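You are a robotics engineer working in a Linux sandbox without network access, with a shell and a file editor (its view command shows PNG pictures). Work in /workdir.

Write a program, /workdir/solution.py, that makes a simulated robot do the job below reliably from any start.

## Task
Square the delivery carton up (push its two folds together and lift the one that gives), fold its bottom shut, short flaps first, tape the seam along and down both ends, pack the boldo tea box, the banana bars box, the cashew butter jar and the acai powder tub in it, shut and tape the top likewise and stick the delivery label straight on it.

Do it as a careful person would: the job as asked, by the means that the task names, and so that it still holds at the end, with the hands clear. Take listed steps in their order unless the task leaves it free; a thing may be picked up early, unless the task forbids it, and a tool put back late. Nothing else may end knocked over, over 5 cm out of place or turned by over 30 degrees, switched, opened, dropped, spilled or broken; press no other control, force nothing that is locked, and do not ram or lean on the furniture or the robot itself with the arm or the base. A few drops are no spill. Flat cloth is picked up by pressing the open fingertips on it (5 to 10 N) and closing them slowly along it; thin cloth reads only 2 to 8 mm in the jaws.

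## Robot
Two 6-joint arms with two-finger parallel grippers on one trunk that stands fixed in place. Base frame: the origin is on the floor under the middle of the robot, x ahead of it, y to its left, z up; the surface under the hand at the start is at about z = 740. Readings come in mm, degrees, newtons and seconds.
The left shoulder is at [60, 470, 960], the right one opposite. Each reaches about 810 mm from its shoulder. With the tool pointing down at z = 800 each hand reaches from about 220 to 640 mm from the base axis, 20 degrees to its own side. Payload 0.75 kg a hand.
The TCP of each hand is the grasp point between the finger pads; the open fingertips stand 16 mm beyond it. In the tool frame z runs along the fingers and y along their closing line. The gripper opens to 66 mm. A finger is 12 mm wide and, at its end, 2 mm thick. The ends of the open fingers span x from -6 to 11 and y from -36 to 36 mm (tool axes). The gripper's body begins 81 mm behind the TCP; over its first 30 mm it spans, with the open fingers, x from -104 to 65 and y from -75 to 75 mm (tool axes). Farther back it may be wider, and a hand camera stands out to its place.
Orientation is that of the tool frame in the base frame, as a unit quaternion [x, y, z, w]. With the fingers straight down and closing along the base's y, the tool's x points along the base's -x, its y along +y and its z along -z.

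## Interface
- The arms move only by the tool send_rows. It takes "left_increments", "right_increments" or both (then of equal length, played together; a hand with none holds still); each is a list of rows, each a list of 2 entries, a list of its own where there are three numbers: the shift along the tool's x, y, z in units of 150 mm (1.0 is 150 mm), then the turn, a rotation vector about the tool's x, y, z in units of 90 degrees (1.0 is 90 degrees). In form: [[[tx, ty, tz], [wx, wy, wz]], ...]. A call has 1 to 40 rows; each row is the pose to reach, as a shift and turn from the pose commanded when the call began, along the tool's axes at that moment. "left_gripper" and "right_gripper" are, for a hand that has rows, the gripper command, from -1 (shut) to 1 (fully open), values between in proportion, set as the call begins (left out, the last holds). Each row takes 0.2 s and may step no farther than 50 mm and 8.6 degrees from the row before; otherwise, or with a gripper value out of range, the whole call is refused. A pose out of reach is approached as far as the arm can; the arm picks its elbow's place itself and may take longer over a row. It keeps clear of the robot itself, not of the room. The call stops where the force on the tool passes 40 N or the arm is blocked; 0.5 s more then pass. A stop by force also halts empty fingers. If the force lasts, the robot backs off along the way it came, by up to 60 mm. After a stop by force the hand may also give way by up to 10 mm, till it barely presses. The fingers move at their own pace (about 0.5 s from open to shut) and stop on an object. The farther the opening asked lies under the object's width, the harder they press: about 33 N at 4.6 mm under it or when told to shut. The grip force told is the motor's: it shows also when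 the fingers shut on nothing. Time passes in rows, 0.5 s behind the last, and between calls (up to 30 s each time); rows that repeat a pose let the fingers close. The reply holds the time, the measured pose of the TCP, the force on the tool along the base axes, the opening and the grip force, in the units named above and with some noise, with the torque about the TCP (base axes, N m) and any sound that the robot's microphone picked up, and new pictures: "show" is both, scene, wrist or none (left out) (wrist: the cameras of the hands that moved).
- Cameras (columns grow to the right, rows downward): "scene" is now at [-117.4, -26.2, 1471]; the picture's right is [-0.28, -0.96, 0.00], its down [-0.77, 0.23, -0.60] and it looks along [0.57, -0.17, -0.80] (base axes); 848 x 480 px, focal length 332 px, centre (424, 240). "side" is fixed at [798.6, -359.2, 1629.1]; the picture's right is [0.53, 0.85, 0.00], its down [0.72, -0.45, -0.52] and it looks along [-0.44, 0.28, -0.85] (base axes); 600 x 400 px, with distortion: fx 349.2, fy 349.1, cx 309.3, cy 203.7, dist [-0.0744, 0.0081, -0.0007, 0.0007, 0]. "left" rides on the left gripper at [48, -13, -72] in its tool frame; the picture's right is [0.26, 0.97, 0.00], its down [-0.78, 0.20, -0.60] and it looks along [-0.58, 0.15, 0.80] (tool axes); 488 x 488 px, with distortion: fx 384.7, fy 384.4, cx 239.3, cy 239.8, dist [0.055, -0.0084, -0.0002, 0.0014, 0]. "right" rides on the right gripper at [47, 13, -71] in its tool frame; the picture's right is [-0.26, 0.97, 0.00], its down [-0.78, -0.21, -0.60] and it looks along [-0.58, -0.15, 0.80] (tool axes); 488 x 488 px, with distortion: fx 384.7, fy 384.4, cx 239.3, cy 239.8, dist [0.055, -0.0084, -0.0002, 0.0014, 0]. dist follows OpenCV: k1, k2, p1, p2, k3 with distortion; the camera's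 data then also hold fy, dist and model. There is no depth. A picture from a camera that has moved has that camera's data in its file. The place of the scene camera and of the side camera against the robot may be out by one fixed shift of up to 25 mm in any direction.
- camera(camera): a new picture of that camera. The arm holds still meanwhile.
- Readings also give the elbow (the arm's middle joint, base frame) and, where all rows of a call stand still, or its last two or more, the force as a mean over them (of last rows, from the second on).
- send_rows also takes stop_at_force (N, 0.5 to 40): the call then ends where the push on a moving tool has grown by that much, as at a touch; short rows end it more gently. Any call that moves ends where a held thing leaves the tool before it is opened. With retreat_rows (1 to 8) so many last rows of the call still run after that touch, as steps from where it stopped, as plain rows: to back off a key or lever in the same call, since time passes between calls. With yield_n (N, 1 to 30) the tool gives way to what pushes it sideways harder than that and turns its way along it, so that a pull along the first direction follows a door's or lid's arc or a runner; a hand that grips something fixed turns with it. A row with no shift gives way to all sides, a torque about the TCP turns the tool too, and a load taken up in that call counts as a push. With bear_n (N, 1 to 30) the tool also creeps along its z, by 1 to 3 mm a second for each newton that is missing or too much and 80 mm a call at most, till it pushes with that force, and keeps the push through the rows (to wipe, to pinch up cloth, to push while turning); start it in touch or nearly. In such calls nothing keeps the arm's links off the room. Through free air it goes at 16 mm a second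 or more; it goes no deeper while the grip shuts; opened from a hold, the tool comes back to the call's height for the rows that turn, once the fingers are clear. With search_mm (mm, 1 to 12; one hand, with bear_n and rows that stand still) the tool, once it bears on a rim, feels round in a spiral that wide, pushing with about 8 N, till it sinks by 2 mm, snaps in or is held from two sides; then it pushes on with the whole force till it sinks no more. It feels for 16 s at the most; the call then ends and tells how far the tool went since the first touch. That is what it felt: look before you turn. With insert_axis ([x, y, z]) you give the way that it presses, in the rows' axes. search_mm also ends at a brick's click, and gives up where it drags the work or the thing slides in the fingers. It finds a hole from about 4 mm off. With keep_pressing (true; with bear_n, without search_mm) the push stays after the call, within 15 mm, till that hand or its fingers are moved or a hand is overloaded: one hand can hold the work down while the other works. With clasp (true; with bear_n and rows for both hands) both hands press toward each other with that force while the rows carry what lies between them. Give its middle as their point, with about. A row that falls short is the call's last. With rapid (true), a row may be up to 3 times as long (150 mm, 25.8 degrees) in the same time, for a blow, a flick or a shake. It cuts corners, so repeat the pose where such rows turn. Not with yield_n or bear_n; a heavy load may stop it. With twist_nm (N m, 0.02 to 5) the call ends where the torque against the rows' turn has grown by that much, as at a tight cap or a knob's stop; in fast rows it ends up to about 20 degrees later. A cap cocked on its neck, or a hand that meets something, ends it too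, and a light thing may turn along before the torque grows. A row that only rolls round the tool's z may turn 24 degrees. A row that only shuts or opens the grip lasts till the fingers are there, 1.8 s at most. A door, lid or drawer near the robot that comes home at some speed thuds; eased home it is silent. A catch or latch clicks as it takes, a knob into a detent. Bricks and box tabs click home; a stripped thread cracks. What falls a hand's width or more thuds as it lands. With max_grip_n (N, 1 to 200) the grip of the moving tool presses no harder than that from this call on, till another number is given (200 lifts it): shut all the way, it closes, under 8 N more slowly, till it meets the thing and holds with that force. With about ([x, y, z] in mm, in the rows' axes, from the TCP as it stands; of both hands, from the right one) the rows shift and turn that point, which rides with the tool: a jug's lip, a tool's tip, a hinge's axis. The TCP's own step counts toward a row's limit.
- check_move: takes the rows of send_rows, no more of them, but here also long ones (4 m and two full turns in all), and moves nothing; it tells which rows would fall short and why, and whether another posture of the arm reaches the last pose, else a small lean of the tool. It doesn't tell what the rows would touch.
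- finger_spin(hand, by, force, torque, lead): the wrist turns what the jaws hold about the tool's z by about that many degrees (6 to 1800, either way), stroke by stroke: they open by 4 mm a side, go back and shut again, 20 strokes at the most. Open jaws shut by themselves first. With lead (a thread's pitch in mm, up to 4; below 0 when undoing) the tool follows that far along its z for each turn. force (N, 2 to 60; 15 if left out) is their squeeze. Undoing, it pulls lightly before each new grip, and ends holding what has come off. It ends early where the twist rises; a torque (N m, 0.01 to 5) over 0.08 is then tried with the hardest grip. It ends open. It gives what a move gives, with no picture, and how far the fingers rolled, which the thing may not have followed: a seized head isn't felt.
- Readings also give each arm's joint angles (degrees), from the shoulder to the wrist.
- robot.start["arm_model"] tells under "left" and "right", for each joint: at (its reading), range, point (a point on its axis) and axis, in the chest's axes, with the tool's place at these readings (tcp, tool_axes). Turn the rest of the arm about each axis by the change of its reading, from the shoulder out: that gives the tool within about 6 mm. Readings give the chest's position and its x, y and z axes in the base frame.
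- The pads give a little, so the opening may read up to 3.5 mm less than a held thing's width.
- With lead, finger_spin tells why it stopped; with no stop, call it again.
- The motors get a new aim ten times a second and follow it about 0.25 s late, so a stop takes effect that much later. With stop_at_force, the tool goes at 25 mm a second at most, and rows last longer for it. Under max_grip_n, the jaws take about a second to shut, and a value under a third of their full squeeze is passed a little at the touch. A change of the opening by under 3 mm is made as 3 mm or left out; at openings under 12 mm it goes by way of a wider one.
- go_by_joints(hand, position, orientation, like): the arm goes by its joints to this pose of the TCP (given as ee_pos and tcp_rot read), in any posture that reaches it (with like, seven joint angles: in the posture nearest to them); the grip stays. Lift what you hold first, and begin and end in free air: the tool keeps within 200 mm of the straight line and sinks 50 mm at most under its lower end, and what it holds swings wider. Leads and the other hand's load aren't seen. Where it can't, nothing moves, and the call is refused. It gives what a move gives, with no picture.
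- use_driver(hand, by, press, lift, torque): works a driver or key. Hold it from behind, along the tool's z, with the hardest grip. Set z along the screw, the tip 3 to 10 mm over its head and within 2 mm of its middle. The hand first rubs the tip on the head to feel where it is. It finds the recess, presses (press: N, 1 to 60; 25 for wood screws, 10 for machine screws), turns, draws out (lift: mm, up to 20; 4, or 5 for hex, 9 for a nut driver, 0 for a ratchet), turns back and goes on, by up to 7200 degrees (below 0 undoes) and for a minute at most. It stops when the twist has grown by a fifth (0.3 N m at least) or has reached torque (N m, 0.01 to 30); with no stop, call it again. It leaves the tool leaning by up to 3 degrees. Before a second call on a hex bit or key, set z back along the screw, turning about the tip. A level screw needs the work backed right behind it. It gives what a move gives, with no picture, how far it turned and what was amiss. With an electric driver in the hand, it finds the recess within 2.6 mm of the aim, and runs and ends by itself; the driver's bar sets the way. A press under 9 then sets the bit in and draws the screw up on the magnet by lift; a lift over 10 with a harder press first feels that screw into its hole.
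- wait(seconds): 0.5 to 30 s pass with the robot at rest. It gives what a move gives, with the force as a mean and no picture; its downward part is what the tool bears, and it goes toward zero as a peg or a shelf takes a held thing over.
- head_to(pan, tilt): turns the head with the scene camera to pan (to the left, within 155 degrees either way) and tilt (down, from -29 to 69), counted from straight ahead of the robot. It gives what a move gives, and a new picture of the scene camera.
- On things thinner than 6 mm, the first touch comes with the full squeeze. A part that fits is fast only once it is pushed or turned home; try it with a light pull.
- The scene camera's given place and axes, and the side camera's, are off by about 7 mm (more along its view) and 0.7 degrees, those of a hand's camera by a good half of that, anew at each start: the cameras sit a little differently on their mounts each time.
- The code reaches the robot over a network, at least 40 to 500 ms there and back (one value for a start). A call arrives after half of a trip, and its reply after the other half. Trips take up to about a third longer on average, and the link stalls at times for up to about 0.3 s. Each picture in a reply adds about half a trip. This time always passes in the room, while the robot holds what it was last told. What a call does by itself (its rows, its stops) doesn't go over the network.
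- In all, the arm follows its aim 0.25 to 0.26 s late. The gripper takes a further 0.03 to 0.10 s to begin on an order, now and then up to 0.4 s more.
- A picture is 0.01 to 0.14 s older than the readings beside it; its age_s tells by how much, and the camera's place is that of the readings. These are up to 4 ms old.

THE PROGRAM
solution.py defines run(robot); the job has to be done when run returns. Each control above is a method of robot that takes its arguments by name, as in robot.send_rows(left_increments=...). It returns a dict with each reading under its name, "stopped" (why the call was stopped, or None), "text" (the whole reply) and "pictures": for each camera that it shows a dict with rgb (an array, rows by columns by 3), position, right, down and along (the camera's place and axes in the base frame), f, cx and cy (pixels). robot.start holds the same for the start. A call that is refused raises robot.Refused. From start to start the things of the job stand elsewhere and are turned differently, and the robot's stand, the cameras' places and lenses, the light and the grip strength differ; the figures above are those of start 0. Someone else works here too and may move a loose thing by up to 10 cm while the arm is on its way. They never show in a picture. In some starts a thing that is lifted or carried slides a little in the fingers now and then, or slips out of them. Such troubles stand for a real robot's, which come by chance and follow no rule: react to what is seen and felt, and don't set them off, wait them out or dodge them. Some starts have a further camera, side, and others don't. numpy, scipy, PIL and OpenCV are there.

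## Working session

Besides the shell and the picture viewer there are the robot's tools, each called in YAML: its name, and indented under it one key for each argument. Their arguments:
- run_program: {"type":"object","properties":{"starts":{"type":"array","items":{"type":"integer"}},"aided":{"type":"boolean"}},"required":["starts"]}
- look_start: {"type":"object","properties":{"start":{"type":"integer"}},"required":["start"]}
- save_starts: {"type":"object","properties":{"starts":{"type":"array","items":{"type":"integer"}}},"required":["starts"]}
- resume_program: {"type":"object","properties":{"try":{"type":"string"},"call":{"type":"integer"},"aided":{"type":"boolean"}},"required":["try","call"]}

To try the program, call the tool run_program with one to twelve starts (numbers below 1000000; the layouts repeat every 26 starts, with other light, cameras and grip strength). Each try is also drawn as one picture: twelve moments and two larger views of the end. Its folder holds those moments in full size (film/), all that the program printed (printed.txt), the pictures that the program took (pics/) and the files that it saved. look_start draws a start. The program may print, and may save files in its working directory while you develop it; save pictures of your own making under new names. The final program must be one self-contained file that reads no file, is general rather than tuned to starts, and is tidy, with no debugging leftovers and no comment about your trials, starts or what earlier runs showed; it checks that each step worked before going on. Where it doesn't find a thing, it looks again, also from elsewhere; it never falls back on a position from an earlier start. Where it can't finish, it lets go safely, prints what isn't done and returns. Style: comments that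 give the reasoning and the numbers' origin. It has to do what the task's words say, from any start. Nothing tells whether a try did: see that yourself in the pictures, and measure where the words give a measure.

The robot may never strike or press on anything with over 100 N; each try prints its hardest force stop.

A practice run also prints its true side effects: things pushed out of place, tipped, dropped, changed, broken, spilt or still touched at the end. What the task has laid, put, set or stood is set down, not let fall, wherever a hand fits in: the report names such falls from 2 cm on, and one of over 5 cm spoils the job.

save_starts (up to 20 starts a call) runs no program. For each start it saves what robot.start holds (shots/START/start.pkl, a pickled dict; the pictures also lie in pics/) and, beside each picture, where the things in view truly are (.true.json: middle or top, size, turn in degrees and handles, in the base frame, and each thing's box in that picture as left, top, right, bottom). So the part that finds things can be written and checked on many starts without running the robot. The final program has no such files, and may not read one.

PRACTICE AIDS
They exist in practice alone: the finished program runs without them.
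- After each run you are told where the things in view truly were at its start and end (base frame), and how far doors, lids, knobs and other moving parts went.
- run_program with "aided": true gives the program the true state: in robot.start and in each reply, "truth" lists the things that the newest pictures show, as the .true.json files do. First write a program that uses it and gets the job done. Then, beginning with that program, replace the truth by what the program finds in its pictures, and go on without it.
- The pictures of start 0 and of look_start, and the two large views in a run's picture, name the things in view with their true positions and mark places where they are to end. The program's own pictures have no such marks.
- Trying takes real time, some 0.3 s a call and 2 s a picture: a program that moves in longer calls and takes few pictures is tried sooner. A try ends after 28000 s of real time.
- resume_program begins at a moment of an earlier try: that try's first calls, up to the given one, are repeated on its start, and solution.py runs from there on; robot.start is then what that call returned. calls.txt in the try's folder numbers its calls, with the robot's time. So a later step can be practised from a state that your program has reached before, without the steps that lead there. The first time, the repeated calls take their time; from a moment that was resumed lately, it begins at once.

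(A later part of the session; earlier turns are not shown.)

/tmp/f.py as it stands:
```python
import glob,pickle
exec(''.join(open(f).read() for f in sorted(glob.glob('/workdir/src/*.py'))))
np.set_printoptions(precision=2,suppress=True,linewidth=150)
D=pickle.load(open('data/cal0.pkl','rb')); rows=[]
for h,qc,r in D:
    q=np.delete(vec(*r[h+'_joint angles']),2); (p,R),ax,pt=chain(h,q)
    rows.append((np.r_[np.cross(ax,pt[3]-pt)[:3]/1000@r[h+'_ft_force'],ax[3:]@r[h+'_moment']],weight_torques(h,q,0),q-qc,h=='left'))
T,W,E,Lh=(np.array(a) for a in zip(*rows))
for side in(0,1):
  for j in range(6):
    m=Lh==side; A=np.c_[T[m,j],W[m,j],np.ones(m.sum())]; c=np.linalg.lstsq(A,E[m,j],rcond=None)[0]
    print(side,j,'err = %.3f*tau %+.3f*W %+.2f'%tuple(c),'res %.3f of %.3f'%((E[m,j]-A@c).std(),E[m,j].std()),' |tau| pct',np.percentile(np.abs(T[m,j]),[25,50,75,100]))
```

```bash
cd /workdir && for f in e19 sq f2 fl f3; do echo "#### $f"; cat dev/$f.py; done
```

```text
#### e19
def true_flat():
    a=vec(*TRUTH['delivery carton left wall']['pivot']); b=vec(*TRUTH['delivery carton back wall']['pivot']); e=unit((b-a)*[1,1,0]); C=a-e*40; C[2]=740
    return C,e
def square(rig,C,e):
    n=np.cross(Z,e); rig.boxes['carton']=[(C+75*e+6*Z,np.column_stack([e,n,Z]),vec(185,126,6))]
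    P=lambda s,z:C+e*s+Z*z
    def F(a,lean,ds=0,dz=0):
        y=-e*cos(lean)+Z*sin(lean)
        return tip_at(P(111+150*cos(a)+ds,2.8+150*sin(a)+dz)+26*y,leaning(-e,lean))
    L=rig.choose('left',[[tip_at(P(s,z),leaning(rot_z(y)@e,44,r)) for s,z in((-125,40),(-120,1),(-112,1))] for y in(0,10,20,30,-10) for r in(0,180)],0,('table','carton'))
    RL=L[0][1]
    rig.travel(left=L,right=rig.choose('right',[[F(2,42,15,35),F(2,42),F(45,36),F(85,0)]],50,('table','carton')),grip=dict(left=0,right=50))
    rig.move(left=L[1:3],right=[F(2,42,7),F(2,42)],pace=[15,4])
    rig.move(left=[L[2]]*4,right=[F(a,42) for a in(2,2,6,16)],pace=6,push=dict(left=e*28,right=-e*28),show='scene'); tsum(rig.now)
    if TRUTH['delivery carton left wall']['now']<10 and not DRY: raise Trouble('flat')
    for As,f in((((30,40),(45,36)),14),(((60,30),(80,20)),6)):
        u=-e*cos(As[1][0]*.4)-Z*sin(As[1][0]*.4)
        rig.move(left=[L[2]]*len(As),right=[F(*a) for a in As],pace=18,push=dict(left=e*f,right=u*f))
    rig.go('right',F(85,0,0,2),pace=8,push=-8*Z)
    rig.go('left',[tip_at(P(-140,40),RL),tip_at(P(-200,130),RL),tip_at(P(-270,200),RL)])
    rig.boxes['carton']=carton_boxes(P(0,78.5),np.column_stack([e,Z,-n]))
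def run(robot):
    rig,m=begin(robot)
    t=TRUTH['acai powder tub']; g=vec(*t['centre'])+Z*10; d=vec(598,-30,g[2])
    w=rig.choose('right',[[(p,leaning(rot_z(a)@X,l,r)) for p in(g+60*Z,g,g+20*Z,d+20*Z,d,d+70*Z)] for l in(40,45,50) for a in(40,25) for r in(90,-90)],66,('acai powder tub','table','leaflet'))
    rig.travel(right=w); rig.go('right',w[1],pace=25); rig.grip(right=0,force=24,rows=6); rig.go('right',w[2:5],pace=30); rig.grip(right=66); rig.go('right',w[5]); t['centre']=d-10*Z; true_room(rig)
    C,e=true_flat(); c=C+75*e; d=vec(430,-160,740)-75*Y; D=tool(-Z,X)
    goto(rig,'right',tip_at(c+40*Z,D)); rig.go('right',[tip_at(c+10*Z,D),tip_at(d+10*Z,rot_z(2)@D)],pace=12,push=-10*Z); rig.go('right',tip_at(d+150*Z-100*Y,D),show='scene')
    C,e=(vec(430,-160,740),-Y) if DRY else true_flat(); log(C,e); square(rig,C,e); save('held',rig,C=C,e=e); n=np.cross(Z,e); C=C+e*4
    P=lambda s,z:C+e*s+Z*z
    V=lambda a,dz=0:tip_at(P(107-26+150*cos(a),5+150*sin(a)+dz),leaning(-e,0))
    rig.go('right',[V(a) for a in (90,100,115,128)],pace=15,push=-6*Z,show='scene'); tsum(rig.now); rep(rig,'right')
    rig.call('wait',seconds=20)
    rig.go('right',[V(115),V(100),V(90)],pace=12,push=-4*Z,show='scene'); tsum(rig.now)
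    rig.go('right',[V(90,10),V(90,50)],pace=[2,20],show='scene'); tsum(rig.now)
    rig.call('wait',seconds=5); tsum(rig.call('camera',camera='scene'))
    save('square',rig)
    C,e=(C,e) if DRY else true_front(); n=np.cross(Z,e); a=90 if DRY else TRUTH['delivery carton left wall']['now']
    M=P(75*cos(a),78.5); A=np.column_stack([e,Z,-n]); rig.boxes['carton']=carton_boxes(M,A)
    g=P(75*cos(a),5.2+150*sin(a))-n*84
    ways=[]
    for az in(20,10,0,30):
        for up in(Z,-Z):
            R=tool(rot_z(az)@n-0.1*Z,up); w=[tip_at(g-n*55,tool(rot_z(az)@n-0.4*Z,up)),tip_at(g,R)]
            for t,yaw,z in((0,0,110),(30,0,165),(60,-20,175),(95,-45,165),(95,-90,155),(92,-90,127)):
                T=rot_z(yaw)@turn(-e*t); w.append(tip_at(vec(*(M[:2]+(vec(420,-170)-M[:2])*t/92),740+z)+T@(g-M),T@R))
            ways.append(w)
    w=rig.choose('right',ways,40,('carton',))
    rig.travel(right=w,grip=dict(right=40),show='scene'); rig.go('right',w[1],pace=20); rig.grip(right=0,rows=4); rep(rig,'right')
    for k in range(2,8):
        rig.go('right',w[k],pace=25 if k<7 else 10,show='scene'); tsum(rig.now)
    rig.grip(right=40); rig.go('right',shifted(w[-1],80*Z),show='scene'); tsum(rig.now)
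    save('flipped',rig)
#### sq
def true_flat():
    a=vec(*TRUTH['delivery carton left wall']['pivot']); b=vec(*TRUTH['delivery carton back wall']['pivot']); e=unit((b-a)*[1,1,0]); C=a-e*40; C[2]=740
    return C,e
def square(rig,C,e):
    n=np.cross(Z,e); rig.boxes['carton']=[(C+75*e+6*Z,np.column_stack([e,n,Z]),vec(185,126,6))]
    P=lambda s,z:C+e*s+Z*z
    def F(a,lean,ds=0,dz=0):
        y=-e*cos(lean)+Z*sin(lean)
        return tip_at(P(111+150*cos(a)+ds,2.8+150*sin(a)+dz)+26*y,leaning(-e,lean))
    L=rig.choose('left',[[tip_at(P(s,z),leaning(rot_z(y)@e,44,r)) for s,z in((-125,40),(-120,1),(-112,1))] for y in(0,10,20,30,-10) for r in(0,180)],0,('table','carton'))
    RL=L[0][1]
    rig.travel(left=L,right=rig.choose('right',[[F(2,42,15,35),F(2,42),F(45,36),F(85,0)]],50,('table','carton')),grip=dict(left=0,right=50))
    rig.move(left=L[1:3],right=[F(2,42,7),F(2,42)],pace=[15,4])
    rig.move(left=[L[2]]*4,right=[F(a,42) for a in(2,2,6,16)],pace=6,push=dict(left=e*28,right=-e*28),show='scene'); tsum(rig.now)
    if TRUTH['delivery carton left wall']['now']<10 and not DRY: raise Trouble('flat')
    for As,f in((((30,40),(45,36)),14),(((60,30),(80,20)),6)):
        u=-e*cos(As[1][0]*.4)-Z*sin(As[1][0]*.4)
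        rig.move(left=[L[2]]*len(As),right=[F(*a) for a in As],pace=18,push=dict(left=e*f,right=u*f))
    rig.go('right',F(85,0,0,2),pace=8,push=-8*Z)
    rig.go('left',[tip_at(P(-140,40),RL),tip_at(P(-200,130),RL),tip_at(P(-270,200),RL)])
    rig.boxes['carton']=carton_boxes(P(0,78.5),np.column_stack([e,Z,-n]))
#### f2
def overfold(rig,C,e):
    n=np.cross(Z,e); C=C+e*4; P=lambda s,z:C+e*s+Z*z
    V=lambda a,dz=0:tip_at(P(107-26+150*cos(a),5+150*sin(a)+dz),leaning(-e,0))
    rig.go('right',[V(a) for a in (90,100,115,128,135)],pace=15,push=-6*Z,show='scene'); tsum(rig.now); rep(rig,'right')
    rig.call('wait',seconds=10)
    rig.go('right',[V(120),V(105),V(90)],pace=12,push=-4*Z)
    rig.go('right',[V(90,10),V(90,50)],pace=[2,20],show='scene'); tsum(rig.now)
def flip(rig):
    C,e=(vec(425,-167,740),-Y) if DRY else true_front(); n=np.cross(Z,e); a=87 if DRY else TRUTH['delivery carton left wall']['now']
    P=lambda s,z:C+e*s+Z*z
    M=P(75*cos(a),78.5); A=np.column_stack([e,Z,-n]); rig.boxes['carton']=carton_boxes(M,A)
    g=P(75*cos(a),5.2+150*sin(a))-n*84; ways=[]
    for az in(20,10,0,30):
        for up in(Z,-Z):
            R=tool(rot_z(az)@n-0.1*Z,up); w=[tip_at(g-n*55,tool(rot_z(az)@n-0.4*Z,up)),tip_at(g,R)]
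            for t,yaw,z in((0,0,110),(30,0,165),(60,-20,175),(90,-55,165),(90,-112,155),(89,-112,126)):
                T=rot_z(yaw)@turn(-e*t); w.append(tip_at(vec(*(M[:2]+(vec(435,-125)-M[:2])*t/90),740+z)+T@(g-M),T@R))
            ways.append(w)
    w=rig.choose('right',ways,40,('carton',))
    rig.travel(right=w,grip=dict(right=40)); rig.go('right',w[1],pace=20); rig.grip(right=0,rows=4)
    rig.go('right',w[2:],pace=[25]*5+[8])
    rig.grip(right=40); rig.go('right',shifted(w[-1],80*Z),show='scene'); tsum(rig.now)
    return true_stand(old=(vec(442,-122,866),rot_z(-19)))
def astride_ways(M,A,opening=45,leans=(45,52,38,60)):
    ways=[]
    for lean,roll in itertools.product(leans,(90,-90)):
        R=leaning(A[:,0],lean,roll); Rb=turn(A[:,0]*-8)@R
        def short(a,r,off=0,out=9):
            H,F=flap_frame(M,A,2,a); return tip_at(H+F@vec(BOARD+4+off,0,r)+A[:,1]*(SHORT/2+BOARD+out-opening/2),R if a<70 else Rb)
        def long(a,off=0,up=0):
            H,F=flap_frame(M,A,1,a); return tip_at(H+F@vec(BOARD/2+off,0,54)-A[:,0]*85-A[:,1]*opening/2+Z*4,R)
        ways.append([short(0,-15,25,-30),short(0,-15,2,-30),short(0,-15,12,-30),short(0,58,12)]+[short(a,r) for a,r in((0,58),(15,58),(30,56),(48,52),(65,46),(80,40))]+[short(98,38,0,2),long(0,2)]+[long(a) for a in(15,30,45,60,75,90)])
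    return ways
def far_ways(M,A,opening=44,deep=47):
    ways=[]
    for y,tilt,lean,roll in itertools.product((30,20,38),(15,22,8),(0,8),(0,180)):
        H=flap_frame(M,A,0,0)[0]
        def at(x,z,t,l):
            R=turn(A[:,0]*t)@leaning(A[:,0],l); return tip_at(H+A@vec(x,y,z)+R[:,1]*(opening/2+2),R@rot_z(roll))
        ways.append([at(20,95,35,lean+8),at(16,58,30,lean+5),at(3,58,30,lean+5),at(-18,54,26,lean),at(-33,42,22,lean),at(-36,22,tilt,lean),at(-36,0,tilt,0),at(-38,-15,tilt,0),at(-41,-deep,tilt,0)])
    return ways
def shorts(rig,S):
    set_boxes(rig,*S,(0,0,0,0)); e=S[1][:,0]
    L=rig.choose('left',astride_ways(*S),45,('flap0','flap1','flap2','flap3','carton','right'))
    R=rig.choose('right',far_ways(*S),44,('flap0','carton','left'),least=0)
    rig.travel(left=L,right=R,grip=dict(left=45,right=44))
    rig.move(left=L[1],right=R[1],pace=20)
    step(rig,'a',('left bottom',25),right=R[2:5],left=[L[1]]*3,pace=10,push=dict(right=-8*e,left=8*e))
    step(rig,'a2',('left bottom',80),right=R[5:7],left=[L[1]]*2,pace=10,push=dict(right=-6*Z))
    step(rig,'b',('left bottom',120),right=R[7:],left=L[2:4],pace=15)
    step(rig,'c',('right bottom',15),left=L[4:8],right=[R[-1]]*4,pace=10,push=dict(right=-7*e-6*Z,left=11*e))
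    step(rig,'d',('right bottom',84),left=L[8:11],right=[R[-1]]*3,pace=10,push=dict(left=-8*Z,right=-6*Z))
    rig.call('wait',seconds=4)
    rig.go('right',R[7:2:-1]+[R[0]],pace=20,show='scene'); tsum(rig.now)
    S=true_stand(old=S); set_boxes(rig,*S,(80,0,90,0))
    return S,L
def longs(rig,S,L):
    L=astride_ways(*S)[1][6:]
    n=S[1][:,1]
    R=rig.choose('right',vee_ways(*S,3,-72,90,r0=62,opening=52),52,('flap3','flap2','flap0','carton','left'))
    rig.travel(right=R,grip=dict(right=52))
    step(rig,'e',('back bottom',15),right=R[1:4],left=[L[4]]*3,pace=10,push=dict(right=10*n,left=-7*n))
    step(rig,'e2',('back bottom',35),right=R[4:6],left=[L[4]]*2,pace=10,push=dict(right=5*n-8*Z,left=-3*n))
    step(rig,'f',('back bottom',80),right=R[6:],left=[L[4]]*2,pace=10,push=dict(right=-14*Z))
    save('three',rig,S=S)
    rig.go('left',L[5],pace=20)
    step(rig,'g',('front bottom',15),left=L[6:9],right=[R[-1]]*3,pace=10,push=dict(left=-10*n,right=6*n-14*Z))
    step(rig,'h',('front bottom',80),left=L[9:],right=[R[-1]]*3,pace=10,push=dict(left=-16*Z,right=-10*Z))
    rig.go('right',shifted(R[-1],-60*R[-1][1][:,2]),show='scene'); tsum(rig.now); S=true_stand(old=S); set_boxes(rig,*S,(90,)*4)
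    return S
#### fl
def true_stand(end='bottom',old=None):
    if DRY: return old
    T=TRUTH; f,b=(vec(*T['delivery carton %s %s flap'%(w,end)]['pivot']) for w in('front','back'))
    e=unit(vec(*T['delivery carton back %s flap'%end]['axis'])*[1,1,0]); e=e*np.sign(e[0])
    return (f+b)/2-Z*50.5,np.column_stack([e,np.cross(Z,e),Z])
def flap_frame(M,A,quarter,a):
    """hinge, and axes (outer normal, along the hinge, toward the free edge)"""
    wall=A@rot_z(90*quarter); long=quarter%2
    return M+wall@vec((SHORT if long else LONG)/2,0,HIGH/2-BOARD*(1-long)),wall@rot_y(-a)
def set_boxes(rig,M,A,angles,far=(0,0)):
    rig.boxes['carton']=[b for k,b in enumerate(carton_boxes(M,A,far=far)) if k%3!=1]
    for q,a in enumerate(angles):
        H,F=flap_frame(M,A,q,a); rig.boxes['flap%d'%q]=[(H+F@vec(BOARD,0,FLAP)/2,F,vec(BOARD,(LONG if q%2 else SHORT)-2*SLOT,FLAP)/2)]
def fold(rig,hand,M,A,quarter,pinch,upto,along=0,leans=(0,10,-10,20,-20),r=55,opening=30,start=0,keep=False,end=0):
    ways=[]; A2=np.arange(pinch,upto,18.)[1:].tolist()+[upto]
    for lean,last in itertools.product(leans,(8,-8)):
        for roll in(1,-1):
            def at(a,b,gap,lean,up=0):
                H,F=flap_frame(M,A,quarter,a); G=flap_frame(M,A,quarter,b)[1]
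                R=tool(G@vec(0,sin(lean),-cos(lean)),roll*G[:,0])
                return tip_at(H+F@vec(BOARD,along,r)-G[:,0]*gap/2+up*Z,R)
            k=lambda a:np.clip((95-a)/(95-pinch),0,1)
            ways.append([at(0,12*(pinch>0),3.5,lean,45)]+[at(a,a+6*(pinch>0),3.5,lean) for a in np.linspace(0,pinch,4)]+[at(pinch,pinch*.8,opening,lean)]+[at(a,pinch*.8*k(a)+end*(1-k(a)),opening,lean if keep else lean*k(a)+last*(1-k(a))) for a in A2])
    w=rig.choose(hand,ways,opening,('flap%d'%quarter,)+(('flap0','flap2','flap3') if quarter%2 else ()),least=-7)
    rig.travel(**{hand:w},grip={hand:opening}); rig.go(hand,w[1],pace=20)
    if pinch:
        rig.grip(**{hand:0},rows=3)
        rig.go(hand,w[2:5],pace=10,show='scene'); rep(rig,hand); tsum(rig.now)
        rig.grip(**{hand:opening},rows=2)
    rig.go(hand,w[5:],pace=10,show='scene'); rep(rig,hand); tsum(rig.now)
    return w
def lift(rig,hand,by=80,**k):
    rig.go(hand,shifted(rig.arms[hand].aim,by*Z),pace=20,**k)
def hook_ways(M,A,quarter,upto,along=0,leans=(0,8,-8,16,-16),end=10,start=0,r_end=54):
    ways=[]
    for lean in leans:
        for roll in(1,-1):
            def at(a,out=0,down=0):
                H,F=flap_frame(M,A,quarter,a); b=np.interp(a,(48,95),(25,end)); G=flap_frame(M,A,quarter,b)[1]
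                p=H+F@vec(BOARD,along,FLAP-down)-flap_frame(M,A,quarter,max(a,48))[1]@vec(0,0,FLAP-np.interp(a,(80,110),(54,r_end)))+G[:,0]*2
                return tip_at(p+out*flap_frame(M,A,quarter,0)[1][:,0],tool(G@vec(0,sin(lean),-cos(lean)),roll*G[:,0]))
            ways.append([at(start,15,-35),at(start,15),at(start)]+[at(a,0,np.interp(a,(0,25,50),(5,4,0))) for a in np.r_[np.arange(start+3,upto,15.),upto]])
    return ways
def ang(name): return 0 if DRY else TRUTH['delivery carton %s flap'%name]['now']
def vee_ways(M,A,quarter,along,upto=92,start=0,leans=(45,52,38),yaws=(0,12,-12),opening=56,r0=62):
    ways=[]; inward=-flap_frame(M,A,quarter,0)[1][:,0]
    for lean,yaw,roll in itertools.product(leans,yaws,(0,180)):
        R=leaning(rot_z(yaw)@inward,lean); end=(opening+2)*cos(lean)*cos(yaw)-BOARD-1
        def at(a,off=0):
            H,F=flap_frame(M,A,quarter,a)
            return tip_at(H+F@vec(BOARD+1+off,along,min(r0,(end+4.5*cos(a))/max(sin(a),.1)))-R[:,1]*(opening/2+1),R@rot_z(roll))
        ways.append([at(start,25)]+[at(a) for a in np.linspace(start,upto,7)])
    return ways
def pinch_ways(M,A,quarter,pinch,upto,along=0,leans=(0,10,-10,20,-20),r=55,r_end=None,opening=30,keep=False,end=0):
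    ways=[]; A2=np.linspace(pinch,upto,7)[1:]
    for lean,last,roll in itertools.product(leans,(4,-4),(1,-1)):
        def at(a,b,gap,lean,up=0):
            H,F=flap_frame(M,A,quarter,a); G=flap_frame(M,A,quarter,b)[1]
            return tip_at(H+F@vec(BOARD,along,np.interp(a,(50,90),(r,r_end or r)))-G[:,0]*gap/2+up*Z,tool(G@vec(0,sin(lean),-cos(lean)),roll*G[:,0]))
        k=lambda a:np.clip((95-a)/(95-pinch),0,1)
        ways.append([at(0,12*(pinch>0),3.5,lean,45)]+[at(a,a+6*(pinch>0),3.5,lean) for a in np.linspace(0,pinch,4)]+[at(pinch,pinch*.8,opening,lean)]+[at(a,pinch*.8*k(a)+end*(1-k(a)),opening,lean if keep else lean*k(a)+last*(1-k(a))) for a in A2])
    return ways
def step(rig,tag,need=None,**k):
    rig.move(show='scene',**k); rep(rig,*[h for h in HANDS if h in k],tag=tag); tsum(rig.now)
    if DRY: log('   apart',tag,round(rig.gauge('left',None,[n for n in rig.boxes if n!='platform'])(rig.arms['left'].q)),rig.arms['left'].q.round())
    if need and not DRY and ang(need[0])<need[1]: raise Trouble('stop '+tag)
#### f3
def left_ways(M,A):
    O=M+Z*HIGH/2; ways=[]
    for lean,yaw,flip in itertools.product((55,48,62),(15,25,5),(0,180)):
        def at(p,side,roll=0,tilt=0):
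            R=rot_x(-tilt)@leaning(rot_z(-yaw)@X,lean,90); c=np.sign(R[1,1])*(R@rot_z(roll))[:,1]
            return tip_at(O+A@(p-side*c*33),A@R@rot_z(roll+flip))
        y=SHORT/2+BOARD+7-66*cos(yaw)
        def short(a,r,off=0,roll=0,tilt=0,dy=0): return at(vec(-LONG/2,y+dy,-BOARD)+rot_y(a)@vec(-BOARD-4-off,0,r),-1,roll,tilt)
        def long(a,r,along,roll,off=3): return at(vec(along,SHORT/2,0)+rot_x(a)@vec(0,BOARD+off,r),1,roll)
        ways.append(short_way(short)+[short(92,46,0,r) for r in(30,45,60,72,84)]+[long(45,62,-20,55),long(55,60,-30,25),long(72,58,-38,10),long(90,56,-40,0,4)]+[long(65,58,-45,0),long(35,60,-50,0,8),short(88,40,dy=3),short(100,38,tilt=9,dy=-4)])
    return ways
def right_ways(M,A):
    O=M+Z*HIGH/2; ways=[]
    for tilt,lean in itertools.product((20,12,26),(8,0)):
        def short(a,r,off=0):
            return tip_at(O+A@(vec(LONG/2,14,-BOARD)+rot_y(-a)@vec(BOARD+2+off,0,r)),A@rot_x(tilt+10*cos(a))@leaning(X,lean*cos(a),0))
        hold=lambda y,t,z=0:tip_at(O+A@vec(LONG/2-48,y,z),A@rot_x(t)@leaning(X,0,0))
        ways.append(short_way(short)+[hold(14,20,50),hold(0,20,100)])
    return ways
def brace_ways(M,A):
    O=M+Z*HIGH/2; ways=[]
    for tilt,flip in itertools.product((3,8),(0,180)):
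        R=rot_x(tilt)@leaning(Y,0,flip)
        def short(a,r,up=0,out=6): return tip_at(O+A@(vec(LONG/2,-SHORT/2-BOARD-out+33,up-BOARD-33*sin(tilt))+rot_y(-a)@vec(BOARD+3*cos(a),0,r)),A@R)
        ways.append([short(50,52,65),short(50,52,10),short(70,50),short(90,48),short(93,48,0,1)])
    return ways
def short_way(short): return [short(0,56,25),short(0,56,10)]+[short(a,r) for a,r in((0,56),(15,56),(30,56),(48,54),(65,52),(80,50),(92,48))]
def shut(rig,S,end):
    M,A=S; e,n=A[:,0],A[:,1]; far=(90,90) if end=='top' else(0,0); set_boxes(rig,*S,(0,)*4,far); skip=('flap0','flap1','flap2','flap3','carton'); ways=[]
    near='left ' if end=='top' else 'right '
    L=rig.choose('left',left_ways(*S),66,skip+('right',))
    R=rig.choose('right',right_ways(*S),0,('flap0','left')); log('mount',A.T@-R[0][1][:,0])
    rig.travel(left=L,right=R,grip=dict(left=66,right=0)); rig.move(left=L[1],right=R[1],pace=20); rig.settle(*HANDS)
    step(rig,'a',(near+end,10),left=L[2:5],right=R[2:5],pace=10,push=dict(left=3*e,right=-3*e))
    step(rig,'a2',(near+end,50),left=L[5:7],right=R[5:7],pace=10,push=dict(left=3*e-5*Z,right=-3*e-5*Z))
    step(rig,'b',(near+end,75),left=L[7:9],right=R[7:9],pace=10,push=dict(left=-7*Z,right=-8*Z))
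    rig.go('right',R[9:],pace=20); S=true_stand(end,S); set_boxes(rig,*S,(50,0,90,0),far)
    R=rig.choose('right',brace_ways(*S),66,('flap0','flap3','carton')); rig.travel(right=R,grip=dict(right=66))
    step(rig,'b2',right=R[1:],pace=[20,10,10,10],push=dict(right=-8*Z))
    step(rig,'c',left=L[9:11],pace=10,push=dict(left=-7*Z-3*n))
    step(rig,'d',('front '+end,25),left=L[11:14],pace=10,push=dict(left=-9*Z-5*n))
    step(rig,'f',left=L[14:16],pace=10,push=dict(left=-7*Z-5*n))
    step(rig,'f2',('front '+end,75),left=L[16:18],pace=10,push=dict(left=-18*Z-1*n))
    step(rig,'g',left=L[18:],pace=15)
    step(rig,'g2',right=R[::-1],pace=25)
    S=true_stand(end,S); set_boxes(rig,*S,(85,40,85,0),far)
    R=rig.choose('right',vee_ways(*S,3,-60,90,r0=62,opening=52),52,('flap3','flap2','flap0','carton','left'))
    rig.travel(right=R,grip=dict(right=52))
    step(rig,'h',right=R[1:4],left=[L[-1]]*3,pace=10,push=dict(right=5*n,left=-4*n-10*Z))
    step(rig,'i',right=R[4:6],left=[L[-1]]*2,pace=10,push=dict(right=5*n-8*Z,left=-3*n-10*Z))
    step(rig,'j',right=R[6:],left=[L[-1]]*2,pace=10,push=dict(right=-18*Z))
    step(rig,'k',left=[shifted(L[-1],A@vec(-10,10,20)),shifted(L[-1],A@vec(-70,10,70))],pace=20)
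    step(rig,'l',right=shifted(R[-1],-90*R[-1][1][:,2]),pace=20); S=true_stand(end,S); set_boxes(rig,*S,(85,45,85,45),far)
    return S
```

```bash
cd /workdir && for f in tp t2 e30 pk e32 lb e35 e36 pv vis; do echo "#### $f"; cat dev/$f.py; done
```

```text
#### tp
def hold_ways(M,A,along=-85,leans=(45,52,38),opening=54):
    top=M+Z*(HIGH/2+BOARD/2+4)+A[:,0]*along
    return [[tip_at(top+Z*z,leaning(A[:,0],l,r)) for z in(75,50,0)] for l in leans for r in(90,)]
def take_gun(rig):
    g,G=GUN0; R=G@GUN_TO_TOOL
    w=rig.choose('right',[[(g+Z*z,R) for z in(90,0)]],45,('table',)); rig.travel(right=w,grip=dict(right=45)); rig.settle('right')
    rig.go('right',w[1],pace=20); rig.grip(right=0); rig.arms['right'].load=.35; rig.held['right']=gun_spheres()
    rig.go('right',[(g+20*Z,R),(g+150*Z,R)],pace=[6,25])
def G(S,along,z,h,y=0):
    M,A=S; return gunpose(M+A@vec(along,y,HIGH/2+BOARD/2+z),-A[:,0],h)
def gun_true(rig):
    t=TRUTH['green tape gun']; p,R=rig.pose('right'); Gm=R@GUN_TO_TOOL; c,h=vec(*t['centre']),vec(*t['handles'][0])
    d=Gm.T@(c-h); twist=atan2(d[1],np.hypot(d[0],d[2]))-atan2(18,93); droop=atan2(-d[2],d[0]); A=Gm@rot_y(droop)@rot_z(twist)
    return c+A@vec(140.5,-49.5,0),twist,droop,A
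def carton_true(end='bottom'):
    T=TRUTH; g=lambda w,k='pivot':vec(*T['delivery carton %s %s flap'%(w,end)][k])
    e=unit(g('back','axis')); e=e*np.sign(e[0]); n=g('front')-g('back'); n=unit(n-e*(n@e)); n=n*np.sign(np.cross(e,n)[2])
    return (g('front')+g('back'))/2+BOARD/2*Z,np.column_stack([e,n,np.cross(e,n)])
END=['bottom']
def gstep(rig,tag,cams=(),show='scene',**k):
    rig.move(show=show,**k)
    if DRY: return
    T=list(rig.now['truth'])
    for c in cams: T+=rig.call('camera',camera=c)['truth']
    O,A=carton_true(END[0]); r,tw,dr,_=gun_true(rig); p,R=rig.pose('right'); r0=p+R@GUN_TO_TOOL@ROLLER; pa,Ra=rig.arms['right'].aim
    log(tag,'#%d'%CALLS[0],'aim',I(A.T@(pa+Ra@GUN_TO_TOOL@ROLLER-O)),'hand',I(A.T@(r0-O)),'true',I(A.T@(r-O)),'tw %.0f dr %.0f'%(tw,dr),'F',I(A.T@rig.now['right_ft_force']),'Mz %.2f'%(R[:,2]@rig.now['right_moment']),'o',rig.opening('right'),'| C',I(O),I(turn_of(A)),'Lmiss',I(A.T@rig.miss('left')),'flaps',I([ang('front '+END[0]),ang('back '+END[0])]))
    for t in T:
        if 'tape' in t['name'] and 'gun' not in t['name']: log('   TAPE',t)
def GF(S,along,z,h,fa=0,fz=0):
    p,R=G(S,along,z,h); e=S[1][:,0]; F=fa*e+fz*Z; A=R@GUN_TO_TOOL
    m=(np.cross(A@ROLLER,F)+np.cross(A@vec(65,18,0),3.4*Z))@A[:,2]/1000
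    return p+1.3*fa*e+.8*fz*Z,turn(A[:,2]*9*m)@R
def put_gun(rig):
    g,G=GUN0; R=G@GUN_TO_TOOL
    w=Way([(g+Z*z,R) for z in(60,1)],posture('right',(g+Z*60,R))); rig.travel(right=w); rig.settle('right')
    rig.go('right',w[1],pace=12); rig.arms['right'].load=0; rig.held['right']=np.zeros((0,5)); rig.grip(right=45); rig.go('right',(g+90*Z,R))
    rig.boxes['gun']=gun_boxes(g,G)
#### t2
FL=('flap0','flap1','flap2','flap3','carton')
def tape(rig,S,end):
    END[0]=end; E=LONG/2+BOARD; e,n=S[1][:,0],S[1][:,1]; far=(90,90) if end=='top' else(0,0)
    Lp=lambda al,z,y,l,b=0:tip_at(S[0]+Z*(HIGH/2+BOARD/2+4+z)+e*al+n*b,leaning(rot_z(-y)@e,l,90))
    L=rig.choose('left',[[Lp(-25,75,y,l),Lp(-25,55,y,l),Lp(-25,0,y,l)] for y in(15,25,5) for l in(52,58,45)],66,FL)
    rig.travel(left=L,grip=dict(left=66)); rig.go('left',L[1]); rig.settle('left')
    step(rig,'hold',('front '+end,80),left=L[2],pace=10,push=dict(left=-32*Z)); take_gun(rig)
    S=true_stand(end,S); set_boxes(rig,*S,(90,)*4,far); e,n=S[1][:,0],S[1][:,1]; f=7
    w=Way([G(S,E+28,-55,93)],posture('right',G(S,E+28,-55,93),-1)); rig.travel(right=w); rig.settle('right')
    def gs(tag,**k):
        gstep(rig,tag,**k)
        if DRY: log(tag,round(rig.gauge('right',22,FL)(rig.arms['right'].q)),rig.arms['right'].q.round())
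    gs('wall',right=[GF(S,E+13,-58,93),GF(S,E+13,-58,91,-f)],pace=8)
    for z in(-42,-25,-8): gs('up',right=GF(S,E+13,z,91,-f),pace=6)
    gs('edge',right=[GF(S,E+10,5,91,-f*.8),GF(S,E+2,12,92,-3),GF(S,98,14,93,-2,-1)],pace=5)
    if not DRY and S[1][:,0]@(gun_true(rig)[0]-S[0])>108: raise Trouble('edge')
    gs('top',right=[GF(S,85,13,95,-1,-8),GF(S,50,13,97,0,-14)],pace=10)
    gs('Lup',left=L[1],pace=15); goto(rig,'left',Lp(-50,60,60,45,130))
    gs('top',right=GF(S,-70,13,99,0,-14),pace=12); f=7; H=25
    gs('top',right=[GF(S,a,13,np.interp(a,(-100,-70),(H+4,95)),-1,-f) for a in np.linspace(-70,-100,7)],pace=25)
    L=rig.choose('left',[[Lp(-a,z,y,l,b) for z in(30,0)] for b in(15,28) for a in(25,10,0) for y in(50,60,70) for l in(45,52,58)],66,FL)
    rig.travel(left=L); step(rig,'brace',left=L[1],pace=10,push=dict(left=-24*Z))
    gs('edge',right=[GF(S,-E,13,H+3,-1,-4),GF(S,-E-12,11,H+2,-1),GF(S,-E-18,0,H),GF(S,-E-16,-8,H,0,-1)],pace=6)
    gs('press',right=GF(S,-E-13,-9,H,f,-1),pace=6)
    if not DRY and gun_true(rig)[0][2]>S[0][2]+58: raise Trouble('on top')
    for z,h in((-25,H),(-42,29)): gs('down',right=GF(S,-E-13,z,h,f,-1),pace=6)
    for h,d in((36,-4),(46,0),(58,0),(66,0),(66,12),(80,15)):
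        b=vec(9.5*-cos(h)+30.5*sin(h),9.5*sin(h)+30.5*cos(h))
        gs('cut%d'%h,right=GF(S,-E-max(13,b[0]),-52-d,h,4),pace=6)
        if 'snap' in rig.now['text']: break
    gs('away',right=[GF(S,-E-50,-55,h),GF(S,-E-50,60,h)],pace=15)
    rig.go('left',[L[0],shifted(L[0],150*n+80*Z)]); put_gun(rig)
    return S
#### e30
def clasp_ways(side,path,c=12):
    ways=[]
    for t0,t1,d0,d1,roll in itertools.product((15,),(20,),(0,-12,12,-24,24),(0,-12,12,-24,24),(0,180)):
        w=[]
        for M,A,u,off in path:
            d=np.interp(u,(0,1),(d0,d1)); t=np.interp(u,(0,1),(t0,-t1)); B=A@rot_z(90-90*side)
            line=B@vec(cos(45+d),sin(45+d),0); R=turn(line*t)@tool(np.cross(line,B[:,2]),line)@rot_z(roll)
            w.append(tip_at(M+B@vec(-LONG/2-BOARD+33*cos(45+d),SHORT/2+BOARD-33*sin(45+d),-c)-off*R[:,2],R))
        ways.append(w)
    return ways
def turn_over(rig,S,goal,az):
    M,A=S; az0=atan2(A[1,0],A[0,0]); end=vec(*goal,TABLE+BOARD+HIGH/2)
    for sense in(1,-1):
        def at(u,z,off=0):
            p=M+(end-M)*u; p[2]=z
            return p,rot_y(180*u*sense)@rot_z(az0+(-az-az0)*u),u,off
        path=[at(0,M[2],45),at(0,M[2]),at(0,M[2]+25)]+[at(u,955) for u in np.linspace(.1,1,7)]+[at(1,end[2]+25),at(1,end[2]),at(1,end[2],45)]
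        try: W={h:rig.choose(h,clasp_ways(s,path),66,('carton','flap0','flap1','flap2','flap3','left','right')) for h,s in(('left',1),('right',-1))}; break
        except Trouble: pass
    L,R=W['left'],W['right']; rig.travel(left=L,right=R,grip=dict(left=66,right=66)); rig.settle(*HANDS)
    rig.move(left=L[1],right=R[1],pace=10)
    for a,b,pace in((1,2,8),(2,3,8),(3,5,25),(5,7,25),(7,10,25),(10,11,25),(11,12,6)):
        n=unit(L[b-1][0]-R[b-1][0]); f=dict(left=-14*n,right=14*n)
        step(rig,'k%d'%a,left=L[a:b],right=R[a:b],pace=pace,push=f); log('   aim',I(path[b-1][0]))
        if not DRY and a==2 and TRUTH['delivery carton inside']['top'][2]<925: return
    rig.move(left=L[11],right=R[11]); step(rig,'off',left=L[12],right=R[12],pace=10)
    return end,rot_z(az)
def run(robot):
    rig,m=begin(robot,1800); S=m['S']
    S=turn_over(rig,S,(450,-220),35); save('up',rig,S=S)
#### pk
NAMES={'tea':'boldo tea box','banana':'banana bars box','jar':'cashew butter jar','tub':'acai powder tub'}
def true_good(k):
    t=TRUTH[NAMES[k]]; return vec(*t['centre']),rot_z(t['yaw']),vec(*t['size'])
def steer(rig,S,goal,az,r=36):
    M,A=S; az0=atan2(A[1,0],A[0,0]); ways=[]
    for side,lean,roll in itertools.product((-1,1),(0,15,-15),(90,-90)):
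        def at(u,z):
            B=rot_z(az0+(az-az0)*u); return tip_at(M+(vec(*goal,M[2])-M)*u+B@vec(0,side*(SHORT+BOARD)/2,HIGH/2+r+z),B@leaning(X,lean,roll))
        ways.append([at(0,100-r),at(0,0)]+[at(u,3) for u in(.25,.5,.75,1)]+[at(1,100-r)])
    w=rig.choose('right',ways,36,('flap1','flap3'))
    rig.travel(right=w,grip=dict(right=36)); rig.go('right',w[1],pace=20); rig.grip(right=0,rows=4)
    step(rig,'steer',right=w[2:-1],pace=12); rig.grip(right=36); step(rig,'let',right=w[-1])
    return true_stand('top',(vec(*goal,M[2]),rot_z(az)))
def transfer(rig,k,spot,yaws):
    c,A,size=true_good(k); d=vec(*spot,c[2]); g=Z*(size[2]/2-min(28,size[2]-16)); ways=[]
    for lean,yaw,roll in itertools.product((45,35,55,20,62),yaws,(-90,90)):
        for a in(range(-90,31,15) if size[0]==size[1] else(0,180)):
            R=leaning(rot_z(a)@(X if size[0]==size[1] else A[:,0]),lean,roll); R2=leaning(rot_z(yaw)@X,lean,roll)
            ways.append([tip_at(c+g+Z*z,R) for z in(70,0,95)]+[tip_at(d+g+Z*z,R2) for z in(95,15,1,70)])
    w=rig.choose('left',ways,66,(NAMES[k],))
    rig.travel(left=w,grip=dict(left=66)); rig.settle('left'); rig.go('left',w[1],pace=20); rig.grip(left=0,force=24,rows=6); rep(rig,'left',tag=k)
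    rig.go('left',w[2:6],pace=[25,35,25,6]); rig.grip(left=66); rig.go('left',[w[6],shifted(w[6],vec(0,200,80))],show='scene')
    if DRY: TRUTH[NAMES[k]].update(centre=d,yaw=atan2(*w[6][1][1::-1,2]))
    log('  put',*true_good(k)[:1],TRUTH[NAMES[k]]['yaw']); true_room(rig)
PACK={'tea':(20,20,13,8,16,-42,16),'banana':(16,20,6,15,12,34,16),'jar':(17,0,22,0,0,-4,-37),'tub':(22,0,22,0,0,-4,37)}
def pack(rig,k,S):
    M,A=S; c,B,(l,w,h)=true_good(k); deep,off,lean,pitch,tilt,edge,y=PACK[k]; s=np.sign(edge); floor=vec(M[0],M[1],749); ways=[]
    if l==w: end=tip_at(floor+A@vec(edge,y,h-deep),A@leaning(Y*np.sign(y),lean,-90)); U=[rot_z(a)@X for a in range(0,100,20)]
    else:
        T=rot_x(pitch)@rot_y(-tilt*s); end=tip_at(floor+A@(vec(edge,y-50,0)+T@vec(s*w/2,50+off,h-deep)),A@T@leaning(Y,lean,-90)); U=[B[:,0],-B[:,0]]
    W=rig.choose('right',[[tip_at(c+u*off+Z*(h/2-deep+z),leaning(u,lean,-90)) for z in(60,0,100)] for u in U],66,(NAMES[k],))
    rig.travel(right=W,grip=dict(right=66)); rig.settle('right'); rig.go('right',W[1],pace=20); rig.grip(right=0,force=24,rows=6); rep(rig,'right',tag=k)
    del rig.boxes[NAMES[k]]; p,R=W[1]
    rig.held['right']=np.array([(*R.T@(c+B@vec(x,0,0)-p),36,0) for x in((0,) if l==w else(-25,25))]); rig.arms['right'].load=.1
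    rig.go('right',W[2],pace=25)
    keep=rig.held['right']; rig.held['right']=keep[:0]; W=rig.choose('right',[[shifted(end,Z*z) for z in(205,50,0)]],w+10,least=-8); rig.held['right']=keep
    rig.travel(right=W); rig.go('right',W[1],pace=25); rig.settle('right'); step(rig,'in',right=W[2],pace=10); log('   ',TRUTH[NAMES[k]])
    rig.held['right']=keep[:0]; rig.arms['right'].load=0
    rig.grip(right=w+10); step(rig,'out',right=[W[1],W[0]],pace=[15,35],); 
    if not DRY:
        rig.call('camera',camera='right'); S=true_stand('top')
        for j in PACK:
            t=TRUTH[NAMES[j]]; log('   ',j,I(S[1].T@(vec(*t['centre'])-S[0])),round(wrap(t['yaw']-atan2(*S[1][1::-1,0])-90,180)),t['tilt'])
            if j==k: break
    set_boxes(rig,*S,(0,)*4,(90,90)); return S
#### e32
def run(robot):
    rig,m=begin(robot,1800); S=true_stand('top',m['S']); set_boxes(rig,*S,(0,)*4,(90,90)); true_room(rig)
    rig.go('left',shifted(rig.arms['left'].aim,vec(0,200,100)))
    S=steer(rig,S,(430,-240),-30); set_boxes(rig,*S,(0,)*4,(90,90)); save('steered',rig,S=S)
    for k in PACK:
        if k!='tub': transfer(rig,k,(370,0),(-90,-100,-80,-60))
        else:
            c,_,_=true_good(k); g=c+10*Z; d=vec(400,0,g[2])
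            w=rig.choose('right',[[(p,leaning(rot_z(a+b)@X,l,r)) for p,b in((g+60*Z,0),(g,0),(g+120*Z-50*X,0),(d+120*Z,20),(d,20),(d+70*Z,20))] for l in(35,40,45,50) for a in(40,25,55) for r in(90,-90)],66,('acai powder tub','table','leaflet'))
            rig.travel(right=w,grip=dict(right=66)); rig.go('right',w[1],pace=25); rig.grip(right=0,force=24,rows=6); rig.go('right',w[2:5],pace=25); rig.grip(right=66); rig.go('right',w[5],show='both')
            if DRY: TRUTH[NAMES[k]]['centre']=d-10*Z
            true_room(rig)
        for j in PACK:
            if j==k: break
            rig.boxes.pop(NAMES[j],None)
        S=pack(rig,k,S); save(k,rig,S=S)
#### lb

def lab(tag,S):
    t=TRUTH['delivery label']; log(tag,CALLS[0],I(S[1].T@(vec(*t['centre'])-S[0])),'yaw',round(wrap(t['yaw']+90-atan2(*S[1][1::-1,0]))),'tilt',t['tilt'],t['foot_top_z'],'C',TRUTH['delivery carton']['centre'])
def label(rig,S):
    M,A=S; e,n=A[:,0],A[:,1]; O=M+Z*(HIGH/2+BOARD)+n*35
    def st(tag,**k): rig.move(**k); rig.call('camera',camera='right'); lab(tag,S); rep(rig,'left')
    t=TRUTH['delivery label']; c=vec(*t['centre']); u=rot_z(t['yaw']+90)@X; g=c-u*(57-14); R=leaning(u,72)
    at=lambda al,z,l,r:tip_at(O+e*al+Z*z,leaning(e,l,r))
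    w=rig.choose('left',[[tip_at(g+d,R@rot_z(r)) for d in(-35*u,0,100*Z)]+[at(-29,75,72,r),at(-29,52,72,r)]+[at(57-(100**2-z*z)**.5,z,l,r) for z,l in((40,72),(28,70),(15,67),(3,64))]+[at(-75,12,64,r)] for r in(0,180)],24,('delivery label','label feeder')+FL)
    view(rig,'right',O-n*190+Z*130+e*30,O)
    rig.travel(left=w,grip=dict(left=24)); rig.settle('left'); rig.go('left',w[1],pace=12); rig.grip(left=0); rig.go('left',w[2],pace=10); st('over',left=w[3]); rig.settle('left'); save('over',rig,S=S)
    st('touch',left=w[4:6],pace=6); st('down',left=w[6:9],pace=6); rig.grip(left=8); st('back',left=w[9],pace=6)
    rig.go('left',shifted(w[9],vec(0,200,100)))
    W=rig.choose('right',[[tip_at(O+e*al+Z*z,leaning(e,l,r)) for al,z in((45,40),(45,2),(-50,2),(-50,40))] for l in(30,-30) for r in(90,-90)],46,FL)
    rig.travel(right=W,grip=dict(right=46)); rig.settle('right'); st('press',right=W[1],pace=10,push=dict(right=-14*Z)); st('wipe',right=W[2],pace=10,push=dict(right=-14*Z)); rig.go('right',W[3])
    view(rig,'right',O-n*190+Z*60+e*30,O); lab('end',S)
#### e35
def lab(tag): t=TRUTH['delivery label']; log(tag,CALLS[0],{k:v for k,v in t.items() if k not in('name','box')},TRUTH['label feeder']['centre'])
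def run(robot):
    rig,m=begin(robot,1800); S=m['S']; M,A=S; e,n=A[:,0],A[:,1]
    view(rig,'right',M+A@vec(-230,-40,120),M+A@vec(-113,0,20))
    try: view(rig,'right',M+A@vec(170,-110,150),M+A@vec(113,0,30))
    except Trouble: log('no far view')
    t=TRUTH['delivery label']; c=vec(*t['centre']); u=rot_z(t['yaw']+90)@X
    g=c-u*(57-14); R=leaning(u,72)
    w=rig.choose('left',[[tip_at(g-u*35,R@rot_z(r)),tip_at(g,R@rot_z(r))] for r in(0,180)],24,('delivery label','label feeder'))
    rig.travel(left=w,grip=dict(left=24)); rig.settle('left')
    view(rig,'right',c+vec(-40,-190,130),c)
    save('pre',rig,S=S)
    def st(tag,**k):
        rig.move(**k); rig.call('camera',camera='right'); lab(tag); rep(rig,'left')
    st('in',left=w[1],pace=12); st('shut',left=w[1],grip=dict(left=0),rest=3)
    for d in(4,12,30,70): st('up%d'%d,left=shifted(w[1],Z*d),pace=5)
    save('lab',rig,S=S)
#### e36
def park(rig,*hands,waist=0):
    rig.travel(**{h:Way([],np.r_[waist,-25,95,rig.arms[h].q[3:]]) for h in hands})
def run(robot):
    watchdog(900); rig=Room(robot); RIG[:]=[rig]; out=[]; log('start',time.time())
    rig.boxes['low']=[(vec(700,0,780),np.eye(3),vec(900,1500,40))]; rig.boxes['leaf']=[(vec(790,-150,900),np.eye(3),vec(200,500,130))]
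    def snap(name):
        if DRY: return
        r=rig.call('camera',camera=name); c=dict(r['pictures'][name]); c['rgb']=cv2.imencode('.png',c['rgb'])[1]; out.append((name,c,{h:rig.read_joints(h) for h in HANDS},r['truth']))
    for h in HANDS: rig.swing(h,rig.joints(h)+vec(0,-2,-2,0,4,0))
    park(rig,*HANDS); rig.call('head_to',pan=-10,tilt=48)
    for h in HANDS:
        for q in TOUR[h]:
            try: rig.travel(**{h:Way([],vec(*q))}); snap(h)
            except Trouble as e: log(q,e)
        park(rig,h,waist=-70); log(h,rig.now['time_s'],time.time()-T0)
    snap('scene'); snap('scene'); pickle.dump(out,open('tour.pkl','wb')); log('end',time.time())
    rig.call('head_to',pan=150,tilt=0)
#### pv
import glob,pickle,time,sys,json,os
for f in sorted(glob.glob('/workdir/src/*.py')): exec(compile(open(f).read(),f,'exec'))
np.set_printoptions(precision=1,suppress=True,linewidth=170)
from vis import grid
def tour(d):
    E=pickle.load(open(d+'/err.pkl','rb')); V=[]; T={}
    for n,c,q,t in pickle.load(open(d+'/tour.pkl','rb')):
        c['rgb']=cv2.imdecode(c['rgb'],1); V.append(View(n,c,q).correct(E)); T.update({k['name']:k for k in t})
    return V,T
def crop(v,P,size=300,marks=(),pad=12):
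    uv=v.project(np.array(P)); c=(uv.min(0)+uv.max(0))/2; k=size/(np.ptp(uv,axis=0).max()+pad*2); M=np.array([[k,0,size/2-k*c[0]],[0,k,size/2-k*c[1]]])
    a=cv2.warpAffine(np.ascontiguousarray(v.rgb[:,:,::-1]),M,(size,size),flags=cv2.INTER_CUBIC)
    for p in uv: cv2.circle(a,tuple(np.int32((M@[*p,1])*16)),14,(255,0,255),-1,cv2.LINE_AA,4)
    return a
#### vis
import cv2,json,numpy as np
def load(path):
    c=json.load(open(path[:-4]+'.json'))
    for k in('position','right','down','along'): c[k]=np.array(c[k],float)
    c['rgb']=cv2.imread(path)[:,:,::-1].copy(); return c
def proj(c,P):
    d=np.asarray(P,float)-c['position']; z=d@c['along']; x=d@c['right']/z; y=d@c['down']/z
    if 'dist' in c:
        k1,k2,p1,p2,k3=c['dist']; r2=x*x+y*y; s=1+k1*r2+k2*r2*r2+k3*r2**3
        x,y=x*s+2*p1*x*y+p2*(r2+2*x*x),y*s+p1*(r2+2*y*y)+2*p2*x*y
    return np.stack([c['cx']+c['f']*x,c['cy']+c.get('fy',c['f'])*y],-1)
def top(c,z=740,x=(100,900),y=(-900,700),s=2.5):
    X,Y=np.meshgrid(np.arange(x[1],x[0],-s),np.arange(y[1],y[0],-s),indexing='ij')
    uv=proj(c,np.stack([X,Y,X*0+z],-1)).astype(np.float32)
    return cv2.remap(c['rgb'][:,:,::-1].copy(),uv[...,0],uv[...,1],cv2.INTER_CUBIC)
def grid(ims,n):
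    h=max(i.shape[0] for i in ims); w=max(i.shape[1] for i in ims)
    ims=[np.pad(i,((0,h-i.shape[0]),(0,w-i.shape[1]),(0,0))) for i in ims]
    while len(ims)%n: ims.append(ims[0]*0)
    return np.vstack([np.hstack(ims[i:i+n]) for i in range(0,len(ims),n)])
```

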